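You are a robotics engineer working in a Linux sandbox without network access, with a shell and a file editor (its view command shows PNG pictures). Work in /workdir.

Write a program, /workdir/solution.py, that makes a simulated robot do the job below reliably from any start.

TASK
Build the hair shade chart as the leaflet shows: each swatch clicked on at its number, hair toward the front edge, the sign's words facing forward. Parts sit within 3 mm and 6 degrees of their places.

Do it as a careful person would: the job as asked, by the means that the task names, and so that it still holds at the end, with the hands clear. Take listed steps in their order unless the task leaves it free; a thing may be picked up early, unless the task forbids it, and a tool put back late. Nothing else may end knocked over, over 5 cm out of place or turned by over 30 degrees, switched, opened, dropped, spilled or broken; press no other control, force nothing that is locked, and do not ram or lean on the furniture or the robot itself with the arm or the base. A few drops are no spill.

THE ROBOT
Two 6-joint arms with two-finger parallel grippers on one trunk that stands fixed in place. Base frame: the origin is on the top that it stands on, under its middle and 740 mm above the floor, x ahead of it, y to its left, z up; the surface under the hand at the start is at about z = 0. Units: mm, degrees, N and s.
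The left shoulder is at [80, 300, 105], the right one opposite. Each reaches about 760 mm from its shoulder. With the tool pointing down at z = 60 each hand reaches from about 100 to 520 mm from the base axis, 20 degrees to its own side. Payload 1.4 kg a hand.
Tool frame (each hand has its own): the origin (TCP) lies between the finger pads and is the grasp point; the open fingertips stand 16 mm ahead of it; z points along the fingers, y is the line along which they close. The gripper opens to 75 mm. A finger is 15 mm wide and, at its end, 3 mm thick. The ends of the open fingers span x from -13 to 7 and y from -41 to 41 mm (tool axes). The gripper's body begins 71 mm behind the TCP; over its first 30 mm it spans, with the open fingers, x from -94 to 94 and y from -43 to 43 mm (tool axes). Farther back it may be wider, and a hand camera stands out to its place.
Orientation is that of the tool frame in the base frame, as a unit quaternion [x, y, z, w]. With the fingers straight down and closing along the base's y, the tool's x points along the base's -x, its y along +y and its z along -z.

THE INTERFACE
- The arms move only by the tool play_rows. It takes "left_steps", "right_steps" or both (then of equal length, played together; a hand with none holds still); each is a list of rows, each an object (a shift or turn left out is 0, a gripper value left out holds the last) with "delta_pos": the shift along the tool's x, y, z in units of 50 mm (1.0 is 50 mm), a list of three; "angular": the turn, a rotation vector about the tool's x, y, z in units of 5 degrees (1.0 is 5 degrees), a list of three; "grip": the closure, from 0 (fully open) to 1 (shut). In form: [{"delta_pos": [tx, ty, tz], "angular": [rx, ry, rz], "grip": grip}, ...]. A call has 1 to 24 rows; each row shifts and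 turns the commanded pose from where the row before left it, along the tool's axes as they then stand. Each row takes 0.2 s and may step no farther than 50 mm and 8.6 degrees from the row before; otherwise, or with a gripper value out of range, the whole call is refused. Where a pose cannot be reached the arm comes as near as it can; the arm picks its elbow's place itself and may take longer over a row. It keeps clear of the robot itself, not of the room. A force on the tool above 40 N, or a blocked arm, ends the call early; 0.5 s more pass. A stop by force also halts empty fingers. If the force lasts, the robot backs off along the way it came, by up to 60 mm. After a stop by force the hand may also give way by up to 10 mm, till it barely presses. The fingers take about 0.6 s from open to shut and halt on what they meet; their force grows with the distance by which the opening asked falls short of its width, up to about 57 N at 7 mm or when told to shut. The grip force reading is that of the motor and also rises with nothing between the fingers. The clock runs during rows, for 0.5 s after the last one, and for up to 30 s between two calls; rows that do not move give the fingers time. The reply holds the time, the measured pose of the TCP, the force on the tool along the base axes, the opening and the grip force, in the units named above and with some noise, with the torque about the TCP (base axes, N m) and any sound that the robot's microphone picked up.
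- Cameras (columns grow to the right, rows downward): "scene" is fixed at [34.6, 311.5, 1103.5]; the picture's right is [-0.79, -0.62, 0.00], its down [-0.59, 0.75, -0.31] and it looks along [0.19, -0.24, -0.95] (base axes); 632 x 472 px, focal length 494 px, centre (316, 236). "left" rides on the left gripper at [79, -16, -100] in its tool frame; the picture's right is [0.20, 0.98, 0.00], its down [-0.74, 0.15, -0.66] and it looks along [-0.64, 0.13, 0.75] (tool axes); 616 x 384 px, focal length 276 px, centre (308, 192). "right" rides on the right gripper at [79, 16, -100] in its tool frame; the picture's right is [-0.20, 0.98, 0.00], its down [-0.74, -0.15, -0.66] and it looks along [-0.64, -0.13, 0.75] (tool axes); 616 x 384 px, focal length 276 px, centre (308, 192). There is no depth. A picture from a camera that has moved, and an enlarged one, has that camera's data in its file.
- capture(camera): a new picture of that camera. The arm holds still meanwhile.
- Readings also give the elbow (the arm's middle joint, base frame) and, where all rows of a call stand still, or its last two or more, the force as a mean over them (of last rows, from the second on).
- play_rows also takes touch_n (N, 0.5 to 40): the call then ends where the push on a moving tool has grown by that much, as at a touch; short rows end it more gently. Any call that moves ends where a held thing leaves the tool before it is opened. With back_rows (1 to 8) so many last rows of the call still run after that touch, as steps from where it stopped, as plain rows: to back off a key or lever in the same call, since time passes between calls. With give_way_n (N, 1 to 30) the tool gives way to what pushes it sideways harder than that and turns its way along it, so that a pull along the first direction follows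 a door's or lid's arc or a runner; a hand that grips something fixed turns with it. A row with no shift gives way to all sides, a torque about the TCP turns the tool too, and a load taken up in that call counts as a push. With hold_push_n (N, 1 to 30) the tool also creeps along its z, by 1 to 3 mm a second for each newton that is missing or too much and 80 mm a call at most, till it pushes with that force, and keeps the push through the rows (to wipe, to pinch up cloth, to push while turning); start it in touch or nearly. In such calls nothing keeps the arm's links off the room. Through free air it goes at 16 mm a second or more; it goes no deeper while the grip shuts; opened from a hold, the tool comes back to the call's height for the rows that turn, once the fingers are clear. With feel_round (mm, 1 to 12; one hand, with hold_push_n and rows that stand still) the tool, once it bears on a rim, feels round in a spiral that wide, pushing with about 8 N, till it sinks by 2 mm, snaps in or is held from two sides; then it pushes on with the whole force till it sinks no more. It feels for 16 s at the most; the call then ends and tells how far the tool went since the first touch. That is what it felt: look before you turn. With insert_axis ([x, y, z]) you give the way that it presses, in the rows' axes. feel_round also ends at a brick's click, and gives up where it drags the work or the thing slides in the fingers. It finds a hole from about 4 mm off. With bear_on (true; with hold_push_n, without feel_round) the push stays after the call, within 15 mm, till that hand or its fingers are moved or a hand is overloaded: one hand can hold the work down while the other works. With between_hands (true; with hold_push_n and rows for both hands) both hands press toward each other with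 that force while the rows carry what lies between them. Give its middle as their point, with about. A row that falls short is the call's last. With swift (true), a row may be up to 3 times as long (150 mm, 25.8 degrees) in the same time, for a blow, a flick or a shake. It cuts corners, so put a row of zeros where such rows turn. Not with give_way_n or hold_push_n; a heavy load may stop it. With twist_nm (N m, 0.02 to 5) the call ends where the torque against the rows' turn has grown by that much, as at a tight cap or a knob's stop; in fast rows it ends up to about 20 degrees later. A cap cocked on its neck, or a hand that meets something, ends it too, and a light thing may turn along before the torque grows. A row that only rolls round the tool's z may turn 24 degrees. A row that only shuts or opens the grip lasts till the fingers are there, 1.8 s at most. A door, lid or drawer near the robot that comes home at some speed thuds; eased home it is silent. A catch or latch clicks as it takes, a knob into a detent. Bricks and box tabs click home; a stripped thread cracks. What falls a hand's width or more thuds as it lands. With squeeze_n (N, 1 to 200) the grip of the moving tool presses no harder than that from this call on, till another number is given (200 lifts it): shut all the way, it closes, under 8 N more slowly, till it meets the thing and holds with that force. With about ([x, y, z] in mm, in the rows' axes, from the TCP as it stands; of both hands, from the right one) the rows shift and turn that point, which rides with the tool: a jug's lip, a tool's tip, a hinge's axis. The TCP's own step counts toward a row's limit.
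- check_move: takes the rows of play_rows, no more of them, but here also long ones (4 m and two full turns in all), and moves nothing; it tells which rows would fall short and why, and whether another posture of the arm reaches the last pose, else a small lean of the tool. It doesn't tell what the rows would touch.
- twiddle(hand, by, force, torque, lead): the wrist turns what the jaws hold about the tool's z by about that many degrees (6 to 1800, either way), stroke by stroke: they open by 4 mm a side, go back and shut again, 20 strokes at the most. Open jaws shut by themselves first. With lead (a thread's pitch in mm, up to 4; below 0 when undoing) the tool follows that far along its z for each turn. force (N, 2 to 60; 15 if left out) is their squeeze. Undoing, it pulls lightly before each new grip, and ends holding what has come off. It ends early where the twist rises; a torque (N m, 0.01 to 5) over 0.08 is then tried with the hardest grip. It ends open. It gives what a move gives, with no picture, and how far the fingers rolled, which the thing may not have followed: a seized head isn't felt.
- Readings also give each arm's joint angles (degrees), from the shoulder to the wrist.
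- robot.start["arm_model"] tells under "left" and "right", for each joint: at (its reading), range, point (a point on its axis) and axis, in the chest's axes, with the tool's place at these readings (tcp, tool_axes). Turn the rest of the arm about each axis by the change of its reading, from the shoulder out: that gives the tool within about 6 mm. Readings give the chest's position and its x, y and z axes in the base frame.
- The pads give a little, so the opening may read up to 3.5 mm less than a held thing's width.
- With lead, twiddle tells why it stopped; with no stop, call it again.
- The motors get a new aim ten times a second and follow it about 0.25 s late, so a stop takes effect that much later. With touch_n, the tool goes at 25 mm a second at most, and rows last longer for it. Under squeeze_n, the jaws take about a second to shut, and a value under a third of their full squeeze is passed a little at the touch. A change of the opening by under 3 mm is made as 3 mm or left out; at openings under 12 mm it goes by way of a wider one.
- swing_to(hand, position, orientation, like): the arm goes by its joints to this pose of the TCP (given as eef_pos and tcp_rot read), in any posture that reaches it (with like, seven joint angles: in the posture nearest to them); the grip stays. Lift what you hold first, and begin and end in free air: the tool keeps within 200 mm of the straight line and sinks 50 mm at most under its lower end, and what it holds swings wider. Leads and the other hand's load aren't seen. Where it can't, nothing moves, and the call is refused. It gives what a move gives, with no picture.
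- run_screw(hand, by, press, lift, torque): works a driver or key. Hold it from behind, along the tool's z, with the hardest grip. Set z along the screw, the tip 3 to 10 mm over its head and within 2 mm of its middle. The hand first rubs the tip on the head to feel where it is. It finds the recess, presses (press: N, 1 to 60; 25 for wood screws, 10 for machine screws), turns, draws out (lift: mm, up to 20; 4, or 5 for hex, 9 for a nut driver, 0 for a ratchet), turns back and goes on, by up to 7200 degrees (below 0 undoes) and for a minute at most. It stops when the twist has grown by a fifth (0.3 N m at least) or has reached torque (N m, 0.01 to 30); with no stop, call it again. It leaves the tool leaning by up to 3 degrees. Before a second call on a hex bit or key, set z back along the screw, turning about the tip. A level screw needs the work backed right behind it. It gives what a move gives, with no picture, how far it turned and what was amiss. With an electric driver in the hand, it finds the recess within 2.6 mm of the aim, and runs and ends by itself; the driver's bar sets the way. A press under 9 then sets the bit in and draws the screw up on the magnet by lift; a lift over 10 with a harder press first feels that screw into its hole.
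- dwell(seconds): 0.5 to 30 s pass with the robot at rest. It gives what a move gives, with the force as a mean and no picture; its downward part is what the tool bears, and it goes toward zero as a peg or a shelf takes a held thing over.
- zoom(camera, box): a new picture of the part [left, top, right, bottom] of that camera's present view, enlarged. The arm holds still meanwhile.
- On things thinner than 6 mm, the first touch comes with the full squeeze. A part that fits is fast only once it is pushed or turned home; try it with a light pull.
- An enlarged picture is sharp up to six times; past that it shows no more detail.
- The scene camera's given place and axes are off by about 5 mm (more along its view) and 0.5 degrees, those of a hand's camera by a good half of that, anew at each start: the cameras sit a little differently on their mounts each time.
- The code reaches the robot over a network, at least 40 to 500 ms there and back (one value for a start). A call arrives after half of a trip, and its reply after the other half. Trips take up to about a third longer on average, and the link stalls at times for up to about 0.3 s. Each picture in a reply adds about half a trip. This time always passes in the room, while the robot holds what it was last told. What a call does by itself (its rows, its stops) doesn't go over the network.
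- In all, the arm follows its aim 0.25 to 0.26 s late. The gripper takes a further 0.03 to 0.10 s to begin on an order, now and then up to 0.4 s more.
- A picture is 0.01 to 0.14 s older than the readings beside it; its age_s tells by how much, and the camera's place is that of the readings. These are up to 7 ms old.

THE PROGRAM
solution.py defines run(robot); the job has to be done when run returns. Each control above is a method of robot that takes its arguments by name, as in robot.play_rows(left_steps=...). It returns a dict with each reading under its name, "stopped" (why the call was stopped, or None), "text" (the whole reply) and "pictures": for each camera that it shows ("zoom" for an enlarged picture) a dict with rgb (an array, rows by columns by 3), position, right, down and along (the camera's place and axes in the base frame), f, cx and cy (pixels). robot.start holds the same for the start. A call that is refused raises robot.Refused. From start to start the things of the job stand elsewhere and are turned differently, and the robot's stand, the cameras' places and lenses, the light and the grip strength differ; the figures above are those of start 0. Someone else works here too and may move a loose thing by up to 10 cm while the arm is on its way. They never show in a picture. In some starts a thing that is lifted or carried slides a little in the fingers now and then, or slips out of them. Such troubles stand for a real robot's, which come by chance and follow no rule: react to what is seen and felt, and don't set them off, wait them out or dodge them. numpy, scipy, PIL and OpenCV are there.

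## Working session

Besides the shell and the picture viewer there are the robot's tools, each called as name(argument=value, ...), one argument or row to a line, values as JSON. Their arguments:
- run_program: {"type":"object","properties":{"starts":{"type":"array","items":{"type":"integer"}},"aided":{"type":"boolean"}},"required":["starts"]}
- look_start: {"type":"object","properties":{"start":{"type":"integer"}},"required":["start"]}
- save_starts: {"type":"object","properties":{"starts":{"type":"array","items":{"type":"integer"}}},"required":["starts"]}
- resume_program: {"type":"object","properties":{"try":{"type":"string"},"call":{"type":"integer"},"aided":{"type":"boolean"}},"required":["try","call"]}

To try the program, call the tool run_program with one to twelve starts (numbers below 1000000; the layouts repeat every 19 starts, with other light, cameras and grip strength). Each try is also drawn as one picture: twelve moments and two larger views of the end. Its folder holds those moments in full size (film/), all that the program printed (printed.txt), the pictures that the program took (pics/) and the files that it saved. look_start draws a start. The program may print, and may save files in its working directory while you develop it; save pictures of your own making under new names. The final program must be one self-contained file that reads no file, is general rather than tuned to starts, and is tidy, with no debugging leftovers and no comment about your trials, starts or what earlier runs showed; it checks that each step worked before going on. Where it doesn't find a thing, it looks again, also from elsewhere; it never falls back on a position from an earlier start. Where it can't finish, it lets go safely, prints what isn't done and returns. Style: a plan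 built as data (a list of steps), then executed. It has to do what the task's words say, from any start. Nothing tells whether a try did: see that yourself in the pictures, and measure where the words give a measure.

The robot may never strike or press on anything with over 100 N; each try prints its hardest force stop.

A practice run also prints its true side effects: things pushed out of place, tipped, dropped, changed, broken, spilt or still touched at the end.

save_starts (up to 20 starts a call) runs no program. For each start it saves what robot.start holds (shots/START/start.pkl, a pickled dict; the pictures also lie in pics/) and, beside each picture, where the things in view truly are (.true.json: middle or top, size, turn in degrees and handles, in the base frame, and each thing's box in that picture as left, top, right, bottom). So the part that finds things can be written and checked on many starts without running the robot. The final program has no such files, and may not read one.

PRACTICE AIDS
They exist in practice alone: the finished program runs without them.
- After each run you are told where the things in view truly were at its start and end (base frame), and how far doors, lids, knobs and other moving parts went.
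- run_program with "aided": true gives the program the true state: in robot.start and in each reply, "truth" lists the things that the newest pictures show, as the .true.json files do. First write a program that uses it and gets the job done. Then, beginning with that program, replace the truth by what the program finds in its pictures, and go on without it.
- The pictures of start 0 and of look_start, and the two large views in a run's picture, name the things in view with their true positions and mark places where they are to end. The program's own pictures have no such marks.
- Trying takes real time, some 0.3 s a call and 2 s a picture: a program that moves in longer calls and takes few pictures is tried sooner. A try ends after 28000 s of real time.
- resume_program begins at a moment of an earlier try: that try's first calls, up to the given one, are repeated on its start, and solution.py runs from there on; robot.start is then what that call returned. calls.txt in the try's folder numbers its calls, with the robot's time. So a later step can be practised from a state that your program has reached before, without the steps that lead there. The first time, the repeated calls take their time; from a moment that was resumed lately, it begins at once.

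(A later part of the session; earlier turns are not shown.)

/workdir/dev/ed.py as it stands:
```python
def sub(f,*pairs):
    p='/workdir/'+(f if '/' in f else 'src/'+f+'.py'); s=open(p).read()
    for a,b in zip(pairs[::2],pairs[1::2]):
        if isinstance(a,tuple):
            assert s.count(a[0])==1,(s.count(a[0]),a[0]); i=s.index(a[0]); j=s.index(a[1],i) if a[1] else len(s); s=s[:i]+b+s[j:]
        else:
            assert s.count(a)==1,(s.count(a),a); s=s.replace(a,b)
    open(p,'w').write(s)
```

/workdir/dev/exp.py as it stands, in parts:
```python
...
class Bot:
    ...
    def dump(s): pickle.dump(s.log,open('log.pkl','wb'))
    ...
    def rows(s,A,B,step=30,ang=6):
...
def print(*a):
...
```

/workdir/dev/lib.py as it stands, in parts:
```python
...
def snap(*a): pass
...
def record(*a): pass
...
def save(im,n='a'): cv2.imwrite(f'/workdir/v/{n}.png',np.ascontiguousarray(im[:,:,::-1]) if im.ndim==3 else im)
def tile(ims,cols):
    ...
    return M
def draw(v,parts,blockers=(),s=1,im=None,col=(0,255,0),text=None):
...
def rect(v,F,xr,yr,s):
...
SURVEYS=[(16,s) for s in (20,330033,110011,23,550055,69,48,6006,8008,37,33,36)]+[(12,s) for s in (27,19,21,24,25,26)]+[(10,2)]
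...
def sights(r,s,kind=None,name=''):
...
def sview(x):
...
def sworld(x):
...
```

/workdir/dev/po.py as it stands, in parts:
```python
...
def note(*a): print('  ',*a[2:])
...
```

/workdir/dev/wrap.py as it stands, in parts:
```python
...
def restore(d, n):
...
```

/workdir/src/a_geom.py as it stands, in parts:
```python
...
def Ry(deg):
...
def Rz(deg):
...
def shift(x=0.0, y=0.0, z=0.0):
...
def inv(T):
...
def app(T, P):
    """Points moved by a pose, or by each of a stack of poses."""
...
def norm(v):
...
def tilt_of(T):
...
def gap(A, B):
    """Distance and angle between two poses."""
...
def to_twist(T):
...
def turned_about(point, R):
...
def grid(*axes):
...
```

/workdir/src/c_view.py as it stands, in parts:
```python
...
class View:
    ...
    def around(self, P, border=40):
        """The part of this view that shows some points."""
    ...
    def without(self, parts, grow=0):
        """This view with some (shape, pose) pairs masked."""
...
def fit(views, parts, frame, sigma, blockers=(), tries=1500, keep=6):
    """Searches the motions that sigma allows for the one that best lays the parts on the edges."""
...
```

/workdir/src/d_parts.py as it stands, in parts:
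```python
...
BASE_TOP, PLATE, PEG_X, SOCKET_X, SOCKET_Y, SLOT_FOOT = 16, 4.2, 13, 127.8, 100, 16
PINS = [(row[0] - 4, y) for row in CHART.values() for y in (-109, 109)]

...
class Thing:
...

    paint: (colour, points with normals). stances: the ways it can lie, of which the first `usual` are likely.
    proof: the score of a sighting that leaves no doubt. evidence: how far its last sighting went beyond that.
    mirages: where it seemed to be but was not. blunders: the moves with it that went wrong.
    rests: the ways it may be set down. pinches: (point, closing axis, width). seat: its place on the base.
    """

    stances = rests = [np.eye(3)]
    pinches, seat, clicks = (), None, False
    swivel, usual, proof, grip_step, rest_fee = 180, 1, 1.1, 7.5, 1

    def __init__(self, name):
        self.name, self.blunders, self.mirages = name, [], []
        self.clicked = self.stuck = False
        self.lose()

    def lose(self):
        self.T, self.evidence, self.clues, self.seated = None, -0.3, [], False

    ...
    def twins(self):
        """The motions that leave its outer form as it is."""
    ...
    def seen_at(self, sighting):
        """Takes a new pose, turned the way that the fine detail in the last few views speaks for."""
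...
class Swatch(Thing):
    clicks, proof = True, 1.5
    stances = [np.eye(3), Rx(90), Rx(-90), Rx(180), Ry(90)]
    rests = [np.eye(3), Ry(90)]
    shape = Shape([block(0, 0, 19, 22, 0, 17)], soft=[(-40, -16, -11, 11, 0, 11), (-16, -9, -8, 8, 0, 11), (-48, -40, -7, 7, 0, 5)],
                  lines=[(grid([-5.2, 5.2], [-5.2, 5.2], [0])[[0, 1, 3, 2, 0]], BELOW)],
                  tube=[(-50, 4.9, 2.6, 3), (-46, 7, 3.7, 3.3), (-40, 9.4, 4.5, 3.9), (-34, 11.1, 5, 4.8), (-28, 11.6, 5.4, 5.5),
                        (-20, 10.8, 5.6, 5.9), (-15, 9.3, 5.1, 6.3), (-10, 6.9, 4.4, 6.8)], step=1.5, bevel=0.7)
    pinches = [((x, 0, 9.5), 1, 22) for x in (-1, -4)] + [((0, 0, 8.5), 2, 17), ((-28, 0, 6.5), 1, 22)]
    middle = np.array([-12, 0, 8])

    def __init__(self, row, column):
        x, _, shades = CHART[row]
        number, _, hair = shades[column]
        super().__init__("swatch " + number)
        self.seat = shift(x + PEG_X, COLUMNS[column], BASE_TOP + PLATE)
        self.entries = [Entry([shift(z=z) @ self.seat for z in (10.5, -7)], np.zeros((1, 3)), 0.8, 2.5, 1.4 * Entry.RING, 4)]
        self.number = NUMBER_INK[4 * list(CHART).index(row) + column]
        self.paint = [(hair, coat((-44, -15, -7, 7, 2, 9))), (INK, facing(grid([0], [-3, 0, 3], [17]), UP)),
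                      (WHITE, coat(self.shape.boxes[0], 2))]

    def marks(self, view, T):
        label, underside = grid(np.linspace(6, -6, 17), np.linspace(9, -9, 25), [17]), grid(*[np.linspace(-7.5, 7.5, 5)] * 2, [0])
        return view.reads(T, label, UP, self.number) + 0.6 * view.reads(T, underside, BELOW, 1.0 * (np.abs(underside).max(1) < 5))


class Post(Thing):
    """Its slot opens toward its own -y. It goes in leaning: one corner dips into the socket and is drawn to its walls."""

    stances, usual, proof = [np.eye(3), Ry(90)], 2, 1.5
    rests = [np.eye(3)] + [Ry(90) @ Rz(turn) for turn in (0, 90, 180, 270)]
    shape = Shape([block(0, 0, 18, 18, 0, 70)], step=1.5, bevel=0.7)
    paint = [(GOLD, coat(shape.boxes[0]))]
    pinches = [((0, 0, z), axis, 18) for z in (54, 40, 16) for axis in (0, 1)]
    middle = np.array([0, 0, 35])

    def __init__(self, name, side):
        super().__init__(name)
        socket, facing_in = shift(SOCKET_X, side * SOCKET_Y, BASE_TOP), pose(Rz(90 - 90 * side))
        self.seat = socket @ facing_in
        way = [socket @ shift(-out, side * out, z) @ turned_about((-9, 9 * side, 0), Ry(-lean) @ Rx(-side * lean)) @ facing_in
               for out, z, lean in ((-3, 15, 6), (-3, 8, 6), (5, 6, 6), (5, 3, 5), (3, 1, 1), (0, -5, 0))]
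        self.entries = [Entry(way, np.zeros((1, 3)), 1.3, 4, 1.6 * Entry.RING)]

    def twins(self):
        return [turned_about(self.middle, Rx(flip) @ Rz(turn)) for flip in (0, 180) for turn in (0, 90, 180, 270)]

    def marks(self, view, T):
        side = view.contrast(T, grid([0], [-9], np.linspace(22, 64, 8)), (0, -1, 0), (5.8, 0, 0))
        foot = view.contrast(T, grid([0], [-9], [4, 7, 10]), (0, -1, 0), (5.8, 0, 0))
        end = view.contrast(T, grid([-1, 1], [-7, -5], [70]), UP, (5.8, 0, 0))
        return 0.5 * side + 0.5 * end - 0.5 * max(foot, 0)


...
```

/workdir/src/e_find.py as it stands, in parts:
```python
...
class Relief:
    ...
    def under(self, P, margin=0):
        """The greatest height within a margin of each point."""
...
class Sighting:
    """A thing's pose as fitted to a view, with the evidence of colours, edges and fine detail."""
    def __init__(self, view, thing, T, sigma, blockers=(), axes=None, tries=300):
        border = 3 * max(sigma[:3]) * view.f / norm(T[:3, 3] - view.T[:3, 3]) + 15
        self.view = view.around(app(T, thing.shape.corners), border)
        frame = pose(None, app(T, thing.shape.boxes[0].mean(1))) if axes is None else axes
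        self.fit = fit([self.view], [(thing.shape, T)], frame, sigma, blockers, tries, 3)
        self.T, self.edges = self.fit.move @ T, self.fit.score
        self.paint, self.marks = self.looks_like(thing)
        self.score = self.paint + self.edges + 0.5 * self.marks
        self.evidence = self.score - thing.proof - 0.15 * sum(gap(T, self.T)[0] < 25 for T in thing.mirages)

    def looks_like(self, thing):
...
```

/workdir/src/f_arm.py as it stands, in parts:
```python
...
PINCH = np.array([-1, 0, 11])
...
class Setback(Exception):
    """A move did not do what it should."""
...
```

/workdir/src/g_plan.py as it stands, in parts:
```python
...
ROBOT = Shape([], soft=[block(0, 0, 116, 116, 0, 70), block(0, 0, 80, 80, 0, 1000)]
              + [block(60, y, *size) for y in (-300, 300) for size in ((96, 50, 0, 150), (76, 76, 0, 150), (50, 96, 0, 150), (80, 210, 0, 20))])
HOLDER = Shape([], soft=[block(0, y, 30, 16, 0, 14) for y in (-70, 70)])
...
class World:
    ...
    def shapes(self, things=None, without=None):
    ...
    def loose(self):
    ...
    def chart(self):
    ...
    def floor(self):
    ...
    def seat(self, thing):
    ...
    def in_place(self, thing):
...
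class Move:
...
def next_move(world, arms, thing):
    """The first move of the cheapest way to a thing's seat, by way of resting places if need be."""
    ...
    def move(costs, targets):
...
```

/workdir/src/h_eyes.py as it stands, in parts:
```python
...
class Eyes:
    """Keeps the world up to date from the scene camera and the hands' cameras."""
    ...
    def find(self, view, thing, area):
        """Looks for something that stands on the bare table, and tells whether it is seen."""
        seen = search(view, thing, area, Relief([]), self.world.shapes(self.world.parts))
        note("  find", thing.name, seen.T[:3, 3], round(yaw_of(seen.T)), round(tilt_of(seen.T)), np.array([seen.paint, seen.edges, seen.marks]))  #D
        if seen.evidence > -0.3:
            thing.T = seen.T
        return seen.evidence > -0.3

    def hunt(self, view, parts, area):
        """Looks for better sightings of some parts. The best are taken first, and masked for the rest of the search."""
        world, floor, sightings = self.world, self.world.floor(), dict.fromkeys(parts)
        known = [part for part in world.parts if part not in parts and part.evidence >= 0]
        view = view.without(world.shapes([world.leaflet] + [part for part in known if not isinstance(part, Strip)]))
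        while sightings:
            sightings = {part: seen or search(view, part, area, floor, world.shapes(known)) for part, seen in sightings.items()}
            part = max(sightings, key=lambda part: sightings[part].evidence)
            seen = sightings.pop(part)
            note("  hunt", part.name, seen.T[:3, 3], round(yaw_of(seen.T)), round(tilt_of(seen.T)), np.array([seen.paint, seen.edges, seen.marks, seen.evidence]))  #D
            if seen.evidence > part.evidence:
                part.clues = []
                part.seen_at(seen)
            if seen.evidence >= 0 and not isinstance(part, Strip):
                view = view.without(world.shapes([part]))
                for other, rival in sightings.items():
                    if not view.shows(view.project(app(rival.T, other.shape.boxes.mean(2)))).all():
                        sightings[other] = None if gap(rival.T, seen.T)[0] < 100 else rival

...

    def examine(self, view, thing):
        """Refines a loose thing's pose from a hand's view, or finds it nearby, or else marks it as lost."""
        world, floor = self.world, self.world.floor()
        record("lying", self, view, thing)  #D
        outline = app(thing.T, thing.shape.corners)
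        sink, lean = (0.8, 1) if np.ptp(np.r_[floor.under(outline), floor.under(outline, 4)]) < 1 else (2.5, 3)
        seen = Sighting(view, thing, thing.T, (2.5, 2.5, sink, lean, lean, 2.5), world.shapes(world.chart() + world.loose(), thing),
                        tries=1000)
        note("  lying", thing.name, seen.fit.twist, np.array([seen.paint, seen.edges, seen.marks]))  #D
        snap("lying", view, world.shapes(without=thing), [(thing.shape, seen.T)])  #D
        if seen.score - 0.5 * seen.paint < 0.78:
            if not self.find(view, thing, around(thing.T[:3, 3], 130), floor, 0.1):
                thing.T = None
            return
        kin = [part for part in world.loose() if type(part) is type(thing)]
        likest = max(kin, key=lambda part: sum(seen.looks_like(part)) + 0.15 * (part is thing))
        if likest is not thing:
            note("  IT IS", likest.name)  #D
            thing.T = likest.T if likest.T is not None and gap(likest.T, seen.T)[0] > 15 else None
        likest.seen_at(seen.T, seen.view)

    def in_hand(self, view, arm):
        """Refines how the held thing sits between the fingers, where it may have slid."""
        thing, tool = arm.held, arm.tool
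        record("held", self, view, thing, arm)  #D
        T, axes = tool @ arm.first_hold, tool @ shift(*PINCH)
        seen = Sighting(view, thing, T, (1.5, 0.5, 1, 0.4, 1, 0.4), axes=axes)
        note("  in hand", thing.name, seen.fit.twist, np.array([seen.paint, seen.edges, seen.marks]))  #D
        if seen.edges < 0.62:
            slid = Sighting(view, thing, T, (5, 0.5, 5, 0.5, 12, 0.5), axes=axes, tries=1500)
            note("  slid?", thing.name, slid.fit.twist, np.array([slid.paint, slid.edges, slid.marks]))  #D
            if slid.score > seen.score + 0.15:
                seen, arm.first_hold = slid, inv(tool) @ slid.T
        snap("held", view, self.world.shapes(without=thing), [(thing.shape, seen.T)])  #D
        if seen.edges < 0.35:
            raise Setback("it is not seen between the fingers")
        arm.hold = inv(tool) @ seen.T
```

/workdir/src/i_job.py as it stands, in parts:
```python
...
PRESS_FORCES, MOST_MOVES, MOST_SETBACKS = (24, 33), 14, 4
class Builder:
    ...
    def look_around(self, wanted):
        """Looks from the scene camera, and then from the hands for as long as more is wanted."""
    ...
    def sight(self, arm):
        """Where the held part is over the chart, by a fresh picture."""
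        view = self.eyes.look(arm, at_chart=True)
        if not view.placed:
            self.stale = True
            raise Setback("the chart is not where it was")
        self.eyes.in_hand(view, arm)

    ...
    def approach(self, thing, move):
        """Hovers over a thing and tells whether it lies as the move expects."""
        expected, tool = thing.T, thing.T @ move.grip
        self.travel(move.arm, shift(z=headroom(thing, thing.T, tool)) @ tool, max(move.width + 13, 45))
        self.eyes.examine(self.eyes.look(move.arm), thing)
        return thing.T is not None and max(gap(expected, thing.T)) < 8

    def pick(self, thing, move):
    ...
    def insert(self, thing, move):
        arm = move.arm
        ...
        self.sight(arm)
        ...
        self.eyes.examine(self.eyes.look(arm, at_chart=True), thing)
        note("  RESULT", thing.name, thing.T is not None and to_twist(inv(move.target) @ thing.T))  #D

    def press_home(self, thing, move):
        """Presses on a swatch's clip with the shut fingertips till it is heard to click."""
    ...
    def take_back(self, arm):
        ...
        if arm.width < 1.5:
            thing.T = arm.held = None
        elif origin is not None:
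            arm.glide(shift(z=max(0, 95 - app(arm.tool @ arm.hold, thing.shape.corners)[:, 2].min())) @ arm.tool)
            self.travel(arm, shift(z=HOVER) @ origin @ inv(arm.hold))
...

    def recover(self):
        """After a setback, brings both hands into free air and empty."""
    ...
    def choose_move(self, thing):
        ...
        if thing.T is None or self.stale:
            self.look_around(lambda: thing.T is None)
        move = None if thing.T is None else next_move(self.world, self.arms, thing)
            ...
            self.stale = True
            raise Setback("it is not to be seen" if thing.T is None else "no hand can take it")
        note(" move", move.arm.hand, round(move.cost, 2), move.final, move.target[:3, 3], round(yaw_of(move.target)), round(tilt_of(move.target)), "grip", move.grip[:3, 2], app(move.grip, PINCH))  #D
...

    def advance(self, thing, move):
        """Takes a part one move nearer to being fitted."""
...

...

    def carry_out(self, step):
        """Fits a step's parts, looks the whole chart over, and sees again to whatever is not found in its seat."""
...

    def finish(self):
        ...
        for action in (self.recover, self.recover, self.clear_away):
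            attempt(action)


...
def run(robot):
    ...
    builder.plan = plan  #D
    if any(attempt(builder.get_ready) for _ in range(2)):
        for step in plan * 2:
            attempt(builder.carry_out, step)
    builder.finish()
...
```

View /workdir/v/a.png

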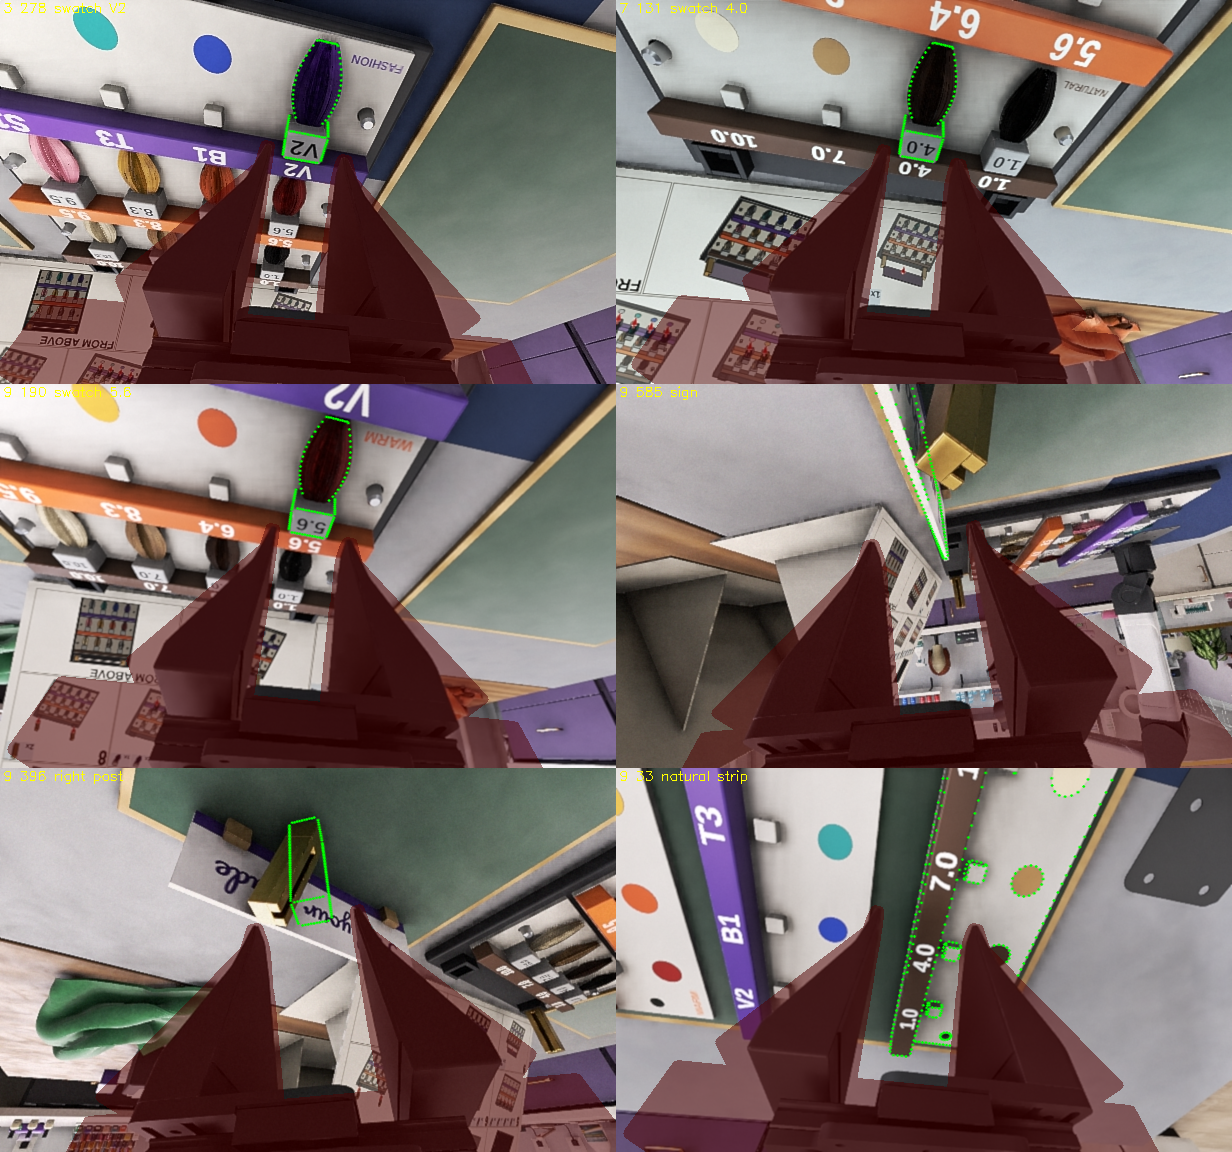

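```bash
cd /workdir/dev && cat > ex2.py <<'EOF'
exec(open('lib.py').read())
rng=np.random.default_rng(int(sys.argv[1])); rows=[]
for r,s in [[(10,3),(10,2)],[(10,7),(10,9)]][int(sys.argv[1])]:
    for x in sights(r,s,'lying'):
        v=sview(x); w,t=sworld(x); floor=w.floor(); others=w.shapes(w.chart() + w.loose(), t)
        def narrow(T):
            outline = app(T, t.shape.corners)
            sink, lean = (0.8, 1) if np.ptp(np.r_[floor.under(outline), floor.under(outline, 4)]) < 1 else (2.5, 3)
            return Sighting(v, t, T, (2.5, 2.5, sink, lean, lean, 2.5), others, tries=1000)
        true=narrow(t.T)
        if true.edges<.5: continue
        for d in (8,14,25,50):
            a=rng.uniform(0,7); T=shift(d*np.cos(a),d*np.sin(a))@turned_about(app(true.T,t.middle),Rz(rng.normal()*d/3))@true.T
            n=narrow(T); loose=1.5 + 0.012 * norm(t.shape.hi - t.shape.lo)
            wd=Sighting(v,t,T,(6,6,3,*[24/loose]*3),others,tries=4000)
            def err(S): return norm(app(S.T,t.shape.corners)-app(true.T,t.shape.corners)).max()
            rows.append((type(t).__name__,s,x['n'],d,err(n),n.paint,n.edges,n.marks,n.fit.count,err(wd),wd.paint,wd.edges,wd.marks,wd.fit.count,true.paint,true.edges,true.marks,true.fit.count))
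pickle.dump(rows,open(f'/tmp/ex2_{sys.argv[1]}.pkl','wb'))
EOF
time (python ex2.py 0 & python ex2.py 1; wait); python - <<'EOF'
import pickle,numpy as np
np.set_printoptions(precision=2,suppress=True,linewidth=200)
R=pickle.load(open('/tmp/ex2_0.pkl','rb'))+pickle.load(open('/tmp/ex2_1.pkl','rb'))
for k in ('Strip','Swatch','Post','Sign'):
    A=np.array([r[1:] for r in R if r[0]==k]); print(k,len(A),'true edges',np.percentile(A[:,14],[0,10,50]),'count',np.percentile(A[:,16],[0,50]))
    for name,o in (('narrow',3),('wide',8)):
        ok=A[:,o]<3.5; print('  ',name,[f'{d}:{ok[A[:,2]==d].mean():.2f}' for d in (8,14,25,50)],'ok edges',np.percentile(A[ok,o+2],[0,10,50]) if ok.any() else None)
        B=A[~ok]; B=B[np.argsort(-B[:,o+2])[:7]]
        print('      worst wrong', [tuple(float(x) for x in np.round(b[[o,o+1,o+2,o+4]],2)) for b in B])
EOF
```

```text
Traceback (most recent call last):
  File "/workdir/dev/ex2.py", line 4, in <module>
    for x in sights(r,s,'lying'):
             ~~~~~~^^^^^^^^^^^^^
  File "<string>", line 104, in sights
FileNotFoundError: [Errno 2] No such file or directory: '/workdir/runs/010_start2/sights.pkl'

real	1m12.766s
user	1m55.938s
sys	0m3.734s
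Traceback (most recent call last):
  File "<stdin>", line 3, in <module>
FileNotFoundError: [Errno 2] No such file or directory: '/tmp/ex2_0.pkl'
```

```bash
cd /workdir/dev && ls ../runs/010_start2 | head -20; sed -i 's/\[(10,3),(10,2)\]/[(10,3)]/' ex2.py; python ex2.py 0; cat > ex3.py <<'EOF'
import pickle,numpy as np
np.set_printoptions(precision=2,suppress=True,linewidth=200)
R=pickle.load(open('/tmp/ex2_0.pkl','rb'))+pickle.load(open('/tmp/ex2_1.pkl','rb'))
for k in ('Strip','Swatch','Post','Sign'):
    A=np.array([r[1:] for r in R if r[0]==k]); print(k,len(A),'true edges',np.percentile(A[:,14],[0,10,50]),'count',np.percentile(A[:,16],[0,50]))
    for name,o in (('narrow',3),('wide',8)):
        ok=A[:,o]<3.5; print('  ',name,[f'{d}:{ok[A[:,2]==d].mean():.2f}' for d in (8,14,25,50)],'ok edges',np.percentile(A[ok,o+2],[0,10,50]) if ok.any() else None)
        B=A[~ok]; B=B[np.argsort(-B[:,o+2])[:7]]
        print('      worst wrong', [tuple(float(x) for x in np.round(b[[o,o+1,o+2,o+4]],2)) for b in B])
EOF
python ex3.py
```

```text
c0359.pkl
calls.txt
film
film.png
log.pkl
out.txt
pics
printed.txt
s0013_survey.jpg
s0017_cal.jpg
s0019_cal.jpg
s0021_cal.jpg
s0024_cal.jpg
s0026_cal.jpg
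s0028_cal.jpg
s0030_lying.jpg
s0035_held.jpg
s0037_held.jpg
s0041_lying.jpg
s0043_lying.jpg
Strip 72 true edges [0.71 0.73 0.86] count [152. 164.]
   narrow ['8:1.00', '14:0.44', '25:0.00', '50:0.00'] ok edges [0.71 0.78 0.86]
      worst wrong [(52.1, 0.17, 0.8, 137.0), (51.94, 0.22, 0.78, 162.0), (5.59, 0.49, 0.7, 167.0), (24.6, 0.23, 0.53, 191.0), (13.04, 0.34, 0.52, 218.0), (17.13, 0.33, 0.47, 261.0), (13.53, 0.28, 0.46, 130.0)]
   wide ['8:1.00', '14:1.00', '25:0.78', '50:0.00'] ok edges [0.71 0.75 0.86]
      worst wrong [(52.14, 0.17, 0.8, 137.0), (52.0, 0.22, 0.79, 162.0), (51.93, 0.22, 0.78, 168.0), (52.06, 0.21, 0.72, 172.0), (25.32, 0.23, 0.54, 189.0), (17.94, 0.26, 0.48, 145.0), (18.86, 0.31, 0.44, 153.0)]
Swatch 232 true edges [0.77 0.83 0.87] count [ 72. 109.]
   narrow ['8:0.88', '14:0.33', '25:0.00', '50:0.00'] ok edges [0.76 0.82 0.86]
      worst wrong [(5.02, 0.66, 0.89, 57.0), (7.45, 0.65, 0.87, 65.0), (3.66, 0.65, 0.86, 101.0), (7.59, 0.58, 0.86, 78.0), (3.94, 0.58, 0.85, 110.0), (3.91, 0.49, 0.84, 75.0), (4.57, 0.48, 0.83, 83.0)]
   wide ['8:0.93', '14:0.88', '25:0.41', '50:0.00'] ok edges [0.76 0.83 0.88]
      worst wrong [(53.57, 0.36, 0.91, 59.0), (4.89, 0.71, 0.89, 107.0), (5.59, 0.66, 0.89, 80.0), (51.91, 0.29, 0.89, 34.0), (3.93, 0.39, 0.88, 99.0), (4.57, 0.74, 0.88, 110.0), (3.59, 0.74, 0.87, 110.0)]
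Post 32 true edges [0.79 0.79 0.83] count [102. 135.]
   narrow ['8:0.62', '14:0.00', '25:0.00', '50:0.00'] ok edges [0.79 0.8  0.85]
      worst wrong [(5.48, 0.79, 0.89, 103.0), (4.35, 0.68, 0.83, 140.0), (3.66, 0.7, 0.79, 101.0), (3.62, 0.91, 0.77, 158.0), (3.75, 0.89, 0.74, 102.0), (6.79, 0.64, 0.71, 118.0), (9.61, 0.81, 0.57, 140.0)]
   wide ['8:0.50', '14:0.50', '25:0.12', '50:0.00'] ok edges [0.75 0.78 0.86]
      worst wrong [(11.44, 0.82, 0.9, 102.0), (5.19, 0.79, 0.89, 102.0), (6.07, 0.79, 0.89, 104.0), (4.41, 0.7, 0.8, 101.0), (7.05, 0.92, 0.8, 174.0), (4.89, 0.89, 0.79, 112.0), (13.58, 0.91, 0.77, 140.0)]
Sign 20 true edges [0.68 0.68 0.89] count [68. 93.]
   narrow ['8:0.00', '14:0.00', '25:0.00', '50:0.00'] ok edges None
      worst wrong [(6.09, 0.39, 0.91, 102.0), (8.33, 0.34, 0.85, 81.0), (9.67, 0.38, 0.82, 40.0), (12.26, 0.26, 0.8, 79.0), (23.46, 0.36, 0.77, 85.0), (4.94, 0.26, 0.7, 88.0), (4.92, 0.26, 0.7, 90.0)]
   wide ['8:0.00', '14:0.00', '25:0.00', '50:0.00'] ok edges None
      worst wrong [(3.93, 0.33, 0.93, 67.0), (6.31, 0.39, 0.92, 103.0), (7.76, 0.39, 0.92, 101.0), (6.96, 0.38, 0.9, 85.0), (8.59, 0.24, 0.9, 69.0), (8.27, 0.3, 0.9, 47.0), (8.76, 0.25, 0.89, 67.0)]
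```

```bash
cd /workdir/dev && cat > /tmp/e.py <<'EOF'
exec(open('/workdir/dev/ed.py').read())
sub('h_eyes',('    def examine(','    def in_hand('),'''    def examine(self, view, thing):
        """Refines a loose thing's pose from a hand's view, or finds it nearby. It may prove to be another of its kind."""
        world, floor, believed = self.world, self.world.floor(), thing.T
        record("lying", self, view, thing)  #D
        outline = app(believed, thing.shape.corners)
        sink, lean = (0.8, 1) if np.ptp(np.r_[floor.under(outline), floor.under(outline, 4)]) < 1 else (2.5, 3)
        seen = Sighting(view, thing, believed, (2.5, 2.5, sink, lean, lean, 2.5), world.shapes([world.base] + world.parts, thing),
                        tries=1000)
        note("  lying", thing.name, seen.fit.twist, np.array([seen.paint, seen.edges, seen.marks]))  #D
        snap("lying", view, world.shapes(without=thing), [(thing.shape, seen.T)])  #D
        sharp, thing.evidence = seen.edges + 0.25 * seen.evidence > 0.56, 0
        if not sharp or gap(believed, seen.T)[0] > 5:
            self.hunt(view, [thing], around(believed[:3, 3], 130))
        if sharp and thing.evidence == 0:
            kin = [part for part in world.loose() if type(part) is type(thing)]
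            likest = max(kin, key=lambda part: sum(seen.looks_like(part)) + 0.15 * (part is thing))
            likest.seen_at(seen)
            likest.evidence = 1
        if thing.evidence == 0:
            thing.mirages.append(believed)
            thing.lose()
            raise Setback("it is not where it seemed to be")

''')
sub('i_job','return thing.T is not None and max(gap(expected, thing.T)) < 8','return max(gap(expected, thing.T)) < 8',
 'thing.T is not None and to_twist(inv(move.target) @ thing.T))','to_twist(inv(move.target) @ thing.T))')
EOF
python /tmp/e.py; python - <<'EOF'
import pickle,numpy as np
np.set_printoptions(precision=2,suppress=True,linewidth=200)
R=pickle.load(open('/tmp/ex2_0.pkl','rb'))+pickle.load(open('/tmp/ex2_1.pkl','rb'))
for k,pr in (('Strip',1.1),('Swatch',1.5),('Post',1.5),('Sign',1.1)):
    A=np.array([r[1:] for r in R if r[0]==k]); W=A[A[:,3]>10]
    for wt in (0,.25,.5):
        f=lambda p,e,m:e+wt*(p+e+.5*m-pr)
        print(k,wt,'true',np.percentile(f(*A[:,13:16].T),[0,5,50]),'wrong',np.percentile(f(*W[:,4:7].T),[50,75,90,95,100]))
EOF
```

```text
Strip 0 true [0.71 0.72 0.86] wrong [0.23 0.35 0.47 0.52 0.8 ]
Strip 0.25 true [0.71 0.73 0.91] wrong [0.06 0.25 0.38 0.45 0.76]
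Strip 0.5 true [0.71 0.74 0.96] wrong [-0.1   0.14  0.3   0.39  0.73]
Swatch 0 true [0.77 0.81 0.87] wrong [0.36 0.46 0.55 0.61 0.83]
Swatch 0.25 true [0.8  0.82 0.93] wrong [0.08 0.2  0.32 0.46 0.81]
Swatch 0.5 true [0.73 0.81 0.99] wrong [-0.21 -0.04  0.09  0.32  0.8 ]
Post 0 true [0.79 0.79 0.83] wrong [0.36 0.41 0.48 0.5  0.56]
Post 0.25 true [0.85 0.85 0.91] wrong [0.09 0.27 0.3  0.34 0.35]
Post 0.5 true [0.89 0.89 0.99] wrong [-0.19  0.09  0.17  0.21  0.21]
Sign 0 true [0.68 0.68 0.89] wrong [0.38 0.58 0.74 0.78 0.8 ]
Sign 0.25 true [0.64 0.64 0.93] wrong [0.28 0.53 0.74 0.78 0.79]
Sign 0.5 true [0.6  0.6  0.97] wrong [0.19 0.47 0.73 0.78 0.78]
```

```bash
cd /workdir/dev && cat > ex4.py <<'EOF'
exec(open('lib.py').read())
def note(*a): LOG.append(a)
rng=np.random.default_rng(int(sys.argv[1])); rows=[]
X=[x for r,s in [(10,3),(10,7),(10,9)] for x in sights(r,s,'lying')][int(sys.argv[1])::2]
for x in X:
    v=sview(x); true=None; out=[]
    for d in (0,rng.uniform(6,20),rng.uniform(20,100)):
        w,t=sworld(x); LOG=[]
        for p in w.parts: p.evidence=.5 if p.T is not None else -.3
        e=Eyes(None,[],w)
        if d: a=rng.uniform(0,7); t.T=shift(d*np.cos(a),d*np.sin(a))@turned_about(app(true,t.middle),Rz(rng.normal()*d/3))@true
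        try: e.examine(v,t)
        except Setback: out.append('%.0f:LOST(%.2f)'%(d,LOG[-1][-1][-1]))
        else:
            if true is None: true=t.T; out.append('hunt %.2f tilt %.0f'%(t.evidence,tilt_of(t.T)) if len(LOG)>1 else 'ok')
            else: out.append('%.0f:%.1f'%(d,min(norm(app(t.T@tw,t.shape.corners)-app(true,t.shape.corners)).max() for tw in t.twins())))
        if true is None: break
    print(x['id'][1:],t.name,'seat' if sworld(x)[0].in_place(sworld(x)[1]) else '',*out,flush=True)
EOF
time (python ex4.py 0 > /tmp/p0.txt 2>&1 & python ex4.py 1 > /tmp/p1.txt 2>&1; wait); cat /tmp/p0.txt /tmp/p1.txt | grep -v seat | sort -k3,4 | tr '\n' ';' | sed 's/swatch //g'; echo; cat /tmp/p0.txt /tmp/p1.txt | grep seat | grep -v 'seat ok'
```

```text
(3, 63) fashion strip  ok 18:0.9 23:0.8;(7, 59) fashion strip  ok 17:0.7 65:0.7;(9, 65) fashion strip  ok 11:0.9 71:0.9;(3, 336) left post  ok 15:0.3 50:0.3;(3, 347) left post  ok 17:0.5 94:0.5;(9, 365) left post  ok 14:LOST(-0.14) 23:LOST(-0.14);(9, 378) left post  ok 20:0.9 82:0.9;(3, 32) natural strip  ok 15:0.4 42:0.4;(7, 32) natural strip  ok 11:0.6 54:LOST(-0.45);(9, 33) natural strip  ok 18:139.5 51:136.6;(3, 364) right post  ok 7:1.3 79:1.3;(9, 396) right post  0:LOST(-0.52);(9, 413) right post  0:LOST(-0.45);(9, 430) right post  0:LOST(-0.32);(9, 447) right post  0:LOST(-0.50);(9, 464) right post  0:LOST(-0.50);(9, 481) right post  0:LOST(-0.47);(9, 498) right post  0:LOST(-0.52);(9, 515) right post  0:LOST(-0.50);(9, 532) right post  0:LOST(-0.50);(9, 549) right post  0:LOST(-0.54);(9, 566) right post  0:LOST(-0.51);(9, 583) right post  0:LOST(-0.35);(3, 377) sign  ok 17:218.0 61:219.2;(9, 585) sign  ok 16:362.4 88:LOST(-0.16);(9, 591) sign  ok 12:359.9 27:359.9;(3, 82) 1.0  ok 10:0.7 54:0.7;(3, 93) 1.0  ok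 9:0.8 41:0.8;(7, 80) 1.0  ok 19:0.7 50:0.7;(7, 91) 1.0  ok 13:0.8 26:0.8;(9, 87) 1.0  ok 13:1.1 98:1.1;(9, 99) 1.0  ok 18:0.6 40:0.6;(3, 143) 10.0  ok 13:0.8 57:0.9;(9, 155) 10.0  ok 20:0.8 67:0.8;(3, 111) 4.0  ok 19:1.0 78:1.0;(7, 108) 4.0  ok 17:0.9 44:0.9;(7, 119) 4.0  ok 6:0.7 49:0.7;(9, 117) 4.0  ok 12:0.5 93:0.5;(3, 168) 5.6  ok 10:1.4 87:1.4;(9, 172) 5.6  ok 14:0.8 68:0.8;(3, 184) 6.4  ok 17:0.4 75:0.4;(3, 195) 6.4  ok 11:1.6 32:1.6;(3, 126) 7.0  ok 8:1.1 70:1.1;(7, 136) 7.0  ok 19:0.4 30:0.4;(9, 136) 7.0  ok 13:0.5 27:0.5;(3, 221) 8.3  ok 12:0.7 36:0.7;(9, 254) 8.3  ok 8:0.6 51:0.6;(3, 237) 9.5  ok 9:1.4 95:1.4;(9, 270) 9.5  ok 18:0.8 58:0.8;(3, 283) B1  ok 18:0.8 73:0.7;(9, 314) B1  ok 12:0.6 97:0.6;(3, 314) S1  ok 9:1.1 52:1.1;(9, 347) S1  ok 10:0.4 41:0.4;(3, 299) T3  ok 7:0.9 86:0.8;(9, 331) T3  ok 19:0.6 22:0.6;(3, 256) V2  ok 12:0.5 96:0.5;(3, 267) V2  ok 12:0.4 67:0.4;(9, 285) V2  ok 7:0.3 26:0.3;(9, 297) V2  ok 10:0.6 31:0.6;(3, 47) warm strip  ok 14:0.6 78:0.5;(7, 45) warm strip  ok 18:1.2 38:1.2;(9, 49) warm strip  ok 10:0.6 52:0.6;
real	9m25.297s
user	17m58.602s
sys	0m5.469s
```

```bash
cd /workdir/dev && cat > /tmp/e.py <<'EOF'
exec(open('/workdir/dev/ed.py').read())
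sub('d_parts','stances, usual, proof = [np.eye(3), Ry(90)], 2, 1.5','stances, usual, proof, small = [np.eye(3), Ry(90), Ry(20)], 2, 1.5, True',
 '    clicks, proof = True, 1.5','    clicks, small, proof = True, True, 1.5',
 '    pinches, seat, clicks = (), None, False','    pinches, seat, clicks, small = (), None, False, False')
sub('h_eyes','        if not sharp or gap(believed, seen.T)[0] > 5:','        if thing.small and (not sharp or gap(believed, seen.T)[0] > 5):')
EOF
python /tmp/e.py; cat > ex5.py <<'EOF'
exec(open('lib.py').read())
ims=[]
for x in sights(10,9,'lying','right post')[::4]+sights(10,9,'lying','left post')[:1]:
    v=sview(x); w,t=sworld(x)
    for p in w.parts: p.evidence=.5 if p.T is not None else -.3
    e=Eyes(None,[],w); t.evidence=-1
    e.hunt(v,[t],around(t.T[:3,3],130))
    ims.append(draw(v,[(t.shape,t.T)]))
save(tile(ims,2))
EOF
python ex5.py
```

```text
  hunt right post [ 401.24 -221.46    7.31] -42 22 [ 0.48  0.66  0.22 -0.35]
  hunt right post [ 403.29 -221.06    7.92] -42 22 [ 0.49  0.69  0.26 -0.29]
  hunt right post [ 402.64 -222.21    8.3 ] -42 22 [ 0.49  0.66  0.26 -0.32]
  hunt left post [ 182.68 -360.23   -0.02] 28 3 [ 0.84  0.5   0.27 -0.12]
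```

View /workdir/v/a.png

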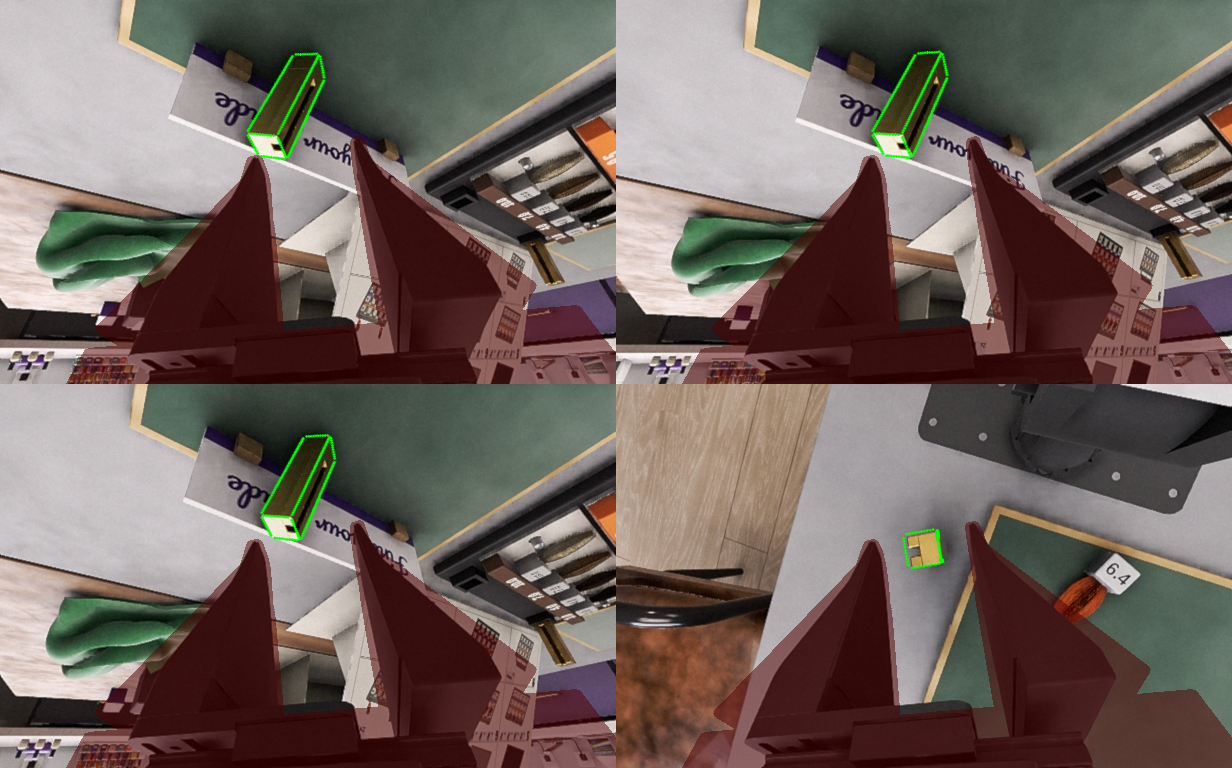

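```bash
cd /workdir/dev && cat > /tmp/e.py <<'EOF'
exec(open('/workdir/dev/ed.py').read())
sub('h_eyes','''        view = view.without(world.shapes([world.leaflet] + [part for part in known if not isinstance(part, Strip)]))
''','''        misleading = (Swatch, Post) if all(isinstance(part, Post) for part in parts) else (Swatch, Post, Sign, Leaflet)
        view = view.without(world.shapes([thing for thing in [world.leaflet, *known] if isinstance(thing, misleading)]))
''','if seen.evidence >= 0 and not isinstance(part, Strip):','if seen.evidence >= 0 and isinstance(part, misleading):',
('        sharp, thing.evidence =','    def in_hand('),'''        thing.evidence = UNSEEN
        if seen.edges + 0.25 * seen.evidence > 0.56:
            kin = [part for part in world.loose() if type(part) is type(thing)]
            likest = max(kin, key=lambda part: sum(seen.looks_like(part)) + 0.15 * (part is thing))
            likest.seen_at(seen)
            likest.evidence = 0
        else:
            thing.mirages.append(app(believed, thing.middle))
        if thing.small and (thing.evidence < 0 or gap(believed, seen.T)[0] > 5):
            self.hunt(view, [thing], around(believed[:3, 3], 130))
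        if thing.evidence == UNSEEN:
            thing.lose()
        if thing.evidence < 0:
            raise Setback("it is not where it seemed to be")

''','''        if seen.evidence > -0.3:
            thing.T = seen.T
        return seen.evidence > -0.3''','''        if seen.evidence > UNSEEN:
            thing.T = seen.T
        return seen.evidence > UNSEEN''')
sub('d_parts','None, -0.3, [], False','None, UNSEEN, [], False','PINS = [','UNSEEN = -0.3\nPINS = [')
sub('e_find','0.15 * sum(gap(T, self.T)[0] < 25 for T in thing.mirages)','0.15 * sum(norm(app(self.T, thing.middle) - p) < 9 for p in thing.mirages)')
sub('i_job','self.look_around(lambda: thing.T is None)','self.look_around(lambda: thing.evidence < 0)',
'''            thing.T = arm.held = None
''','''            arm.held = None
            thing.lose()
''')
EOF
python /tmp/e.py; python ex5.py
```

```text
  hunt right post [ 401.75 -220.93    5.74] -42 22 [ 0.61  0.71  0.7  -0.09]
  hunt right post [ 403.79 -220.71    6.59] -41 22 [0.61 0.72 0.7  0.08]
  hunt right post [ 402.93 -221.93    7.52] -131 22 [0.6  0.69 0.7  0.04]
  hunt left post [ 182.68 -360.23   -0.02] 28 3 [ 0.84  0.5   0.27 -0.12]
```

```bash
cd /workdir/dev && cat > /tmp/e.py <<'EOF'
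exec(open('/workdir/dev/ed.py').read())
sub('i_job','''            self.stale = True
            raise Setback("the chart is not where it was")''','''            raise Setback("the chart is not where it was")''',
'''            self.stale = True
            raise Setback("it is not to be seen"''','''            raise Setback("it is not to be seen"''',
('    def advance(','    def carry_out('),'''    def make(self, thing, move):
        if not self.approach(thing, move):
            return
        self.link.clicked = thing.clicked
        if not self.world.in_place(thing) or thing.stuck:
            self.pick(thing, move)
            (self.insert if move.final else self.put_down)(thing, move)
        if self.world.in_place(thing):
            if thing.clicks and not self.link.clicked:
                self.press_home(thing, move)
            thing.T, thing.clicked = self.world.seat(thing), self.link.clicked
            thing.stuck = thing.clicks and not thing.clicked
            thing.seated = not thing.stuck

    def advance(self, thing):
        """Takes a part one move nearer to its seat. Till it is through, the move counts as one that went wrong."""
        self.recover()
        move = self.choose_move(thing)
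        thing.blunders.append(move)
        self.make(thing, move)
        thing.blunders.pop()

    def attempt(self, action, *arguments):
        try:
            action(*arguments)
            return True
        except Setback as trouble:
            print("Setback:", trouble)
            note("SETBACK", trouble)  #D
            self.upset = self.stale = True
            return False

    def fit(self, thing):
        """Makes move after move, and starts afresh after setbacks, till a part is in its seat."""
        setbacks = 0
        for _ in range(MOST_MOVES):
            if thing.seated or setbacks == MOST_SETBACKS:
                return
            setbacks += not self.attempt(self.advance, thing)

''',('            attempt(action)','Step = '),'''            self.attempt(action)


''','any(attempt(builder.get_ready)','any(builder.attempt(builder.get_ready)','            attempt(builder.carry_out, step)','            builder.attempt(builder.carry_out, step)')
EOF
python /tmp/e.py; cat > pl.py <<'EOF'
exec(open('lib.py').read())
S=[s for r,s in SURVEYS[int(sys.argv[1][1])::2]] if sys.argv[1][0]=='h' else [int(s) for s in sys.argv[1].split(',')]
for s in S:
    b=restore(f'/workdir/v/w{s}',0); w=b.world; out=[]; t0=time.time(); n=0
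    if len(w.fixtures)<2 and w.parts[-1].T is not None: w.fixtures.append((HOLDER, shift(z=-w.parts[-1].T[2, 3]) @ w.parts[-1].T))
    w.fixtures[0]=(ROBOT,np.eye(4))
    for t in w.parts:
        if t.T is None: out.append(t.name+':unseen'); t.T=w.seat(t); t.seated=True; continue
        cs=[];hs=''
        for k in range(8):
            m=next_move(w,b.arms,t)
            if m is None: cs.append(np.inf); break
            cs.append(m.cost); t.T=m.target; n+=1; hs+=m.arm.hand[0]+('H' if app(m.grip,PINCH)[0]<-20 else '')+('Z' if m.width==17 else '')
            if m.final: break
        if cs[0]>3.6 or len(cs)>2 or 'H' in hs or 'Z' in hs: out.append('%s:%s %s'%(t.name,hs,np.round(cs,1)))
        t.T=w.seat(t); t.seated=True
    print(s,s%19,'moves',n,'%.0fs'%(time.time()-t0),'; '.join(out),flush=True)
EOF
time (python pl.py h0 > /tmp/p0.txt 2>&1 & python pl.py h1 > /tmp/p1.txt 2>&1; wait); cat /tmp/p0.txt /tmp/p1.txt | sort -k2 -n
```

```text
19 0 moves 23 19s 
110011 1 moves 21 18s right post: [inf]
20 1 moves 19 50s swatch 8.3: [inf]; swatch V2: [inf]; left post:rrl [3.8 2.  0. ]; sign: [inf]
2 2 moves 24 39s right post:rrr [3.5 2.  0.1]
21 2 moves 24 40s right post:rrr [3.7 2.1 0.1]
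6006 2 moves 20 12s 
330033 3 moves 24 30s natural strip: [inf]
23 4 moves 23 20s swatch 8.3:rH [1.]
24 5 moves 22 16s 
550055 5 moves 22 43s left post: [inf]; right post:rrr [5.1 2.2 0. ]
25 6 moves 22 19s warm strip: [inf]; swatch 6.4:rr [4.6 0.1]
26 7 moves 22 18s 
27 8 moves 23 35s left post:rrl [3. 2. 0.]
8008 9 moves 20 15s swatch 6.4: [inf]
48 10 moves 23 41s left post:rll [3.5 2.1 0. ]
69 12 moves 19 6s 
33 14 moves 21 33s swatch 6.4:rH [1.1]; swatch V2:rH [0.8]; right post:rrr [3.8 2.  0. ]
36 17 moves 24 45s swatch 9.5:rH [1.1]; right post:rrr [3.5 2.  0. ]
37 18 moves 22 20s swatch 1.0:rHl [1.9 0.3]
real	5m34.699s
user	8m21.956s
sys	0m0.957s
```

```bash
cd /workdir/dev && cat > top.py <<'EOF'
exec(open('lib.py').read())
def top(b,xr=(0,620),yr=(-480,540),s=0.9):
    v=b.eyes.scene; im=rect(v,shift(z=8),xr,yr,s).copy(); w=b.world
    for sh,T in w.shapes()+w.fixtures:
        for box in sh.boxes:
            P=app(T,grid(*box)); uv=np.c_[(yr[1]-P[:,1])*s,(xr[1]-P[:,0])*s]
            cv2.polylines(im,[cv2.convexHull(np.int32(uv*16))],True,(0,255,0),1,cv2.LINE_AA,4)
    return im
if __name__=='__main__':
    save(tile([top(restore(f'/workdir/v/w{s}',0)) for s in sys.argv[1].split(',')],2))
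EOF
python top.py 25,8008,550055,33
```

```text
(no output)
```

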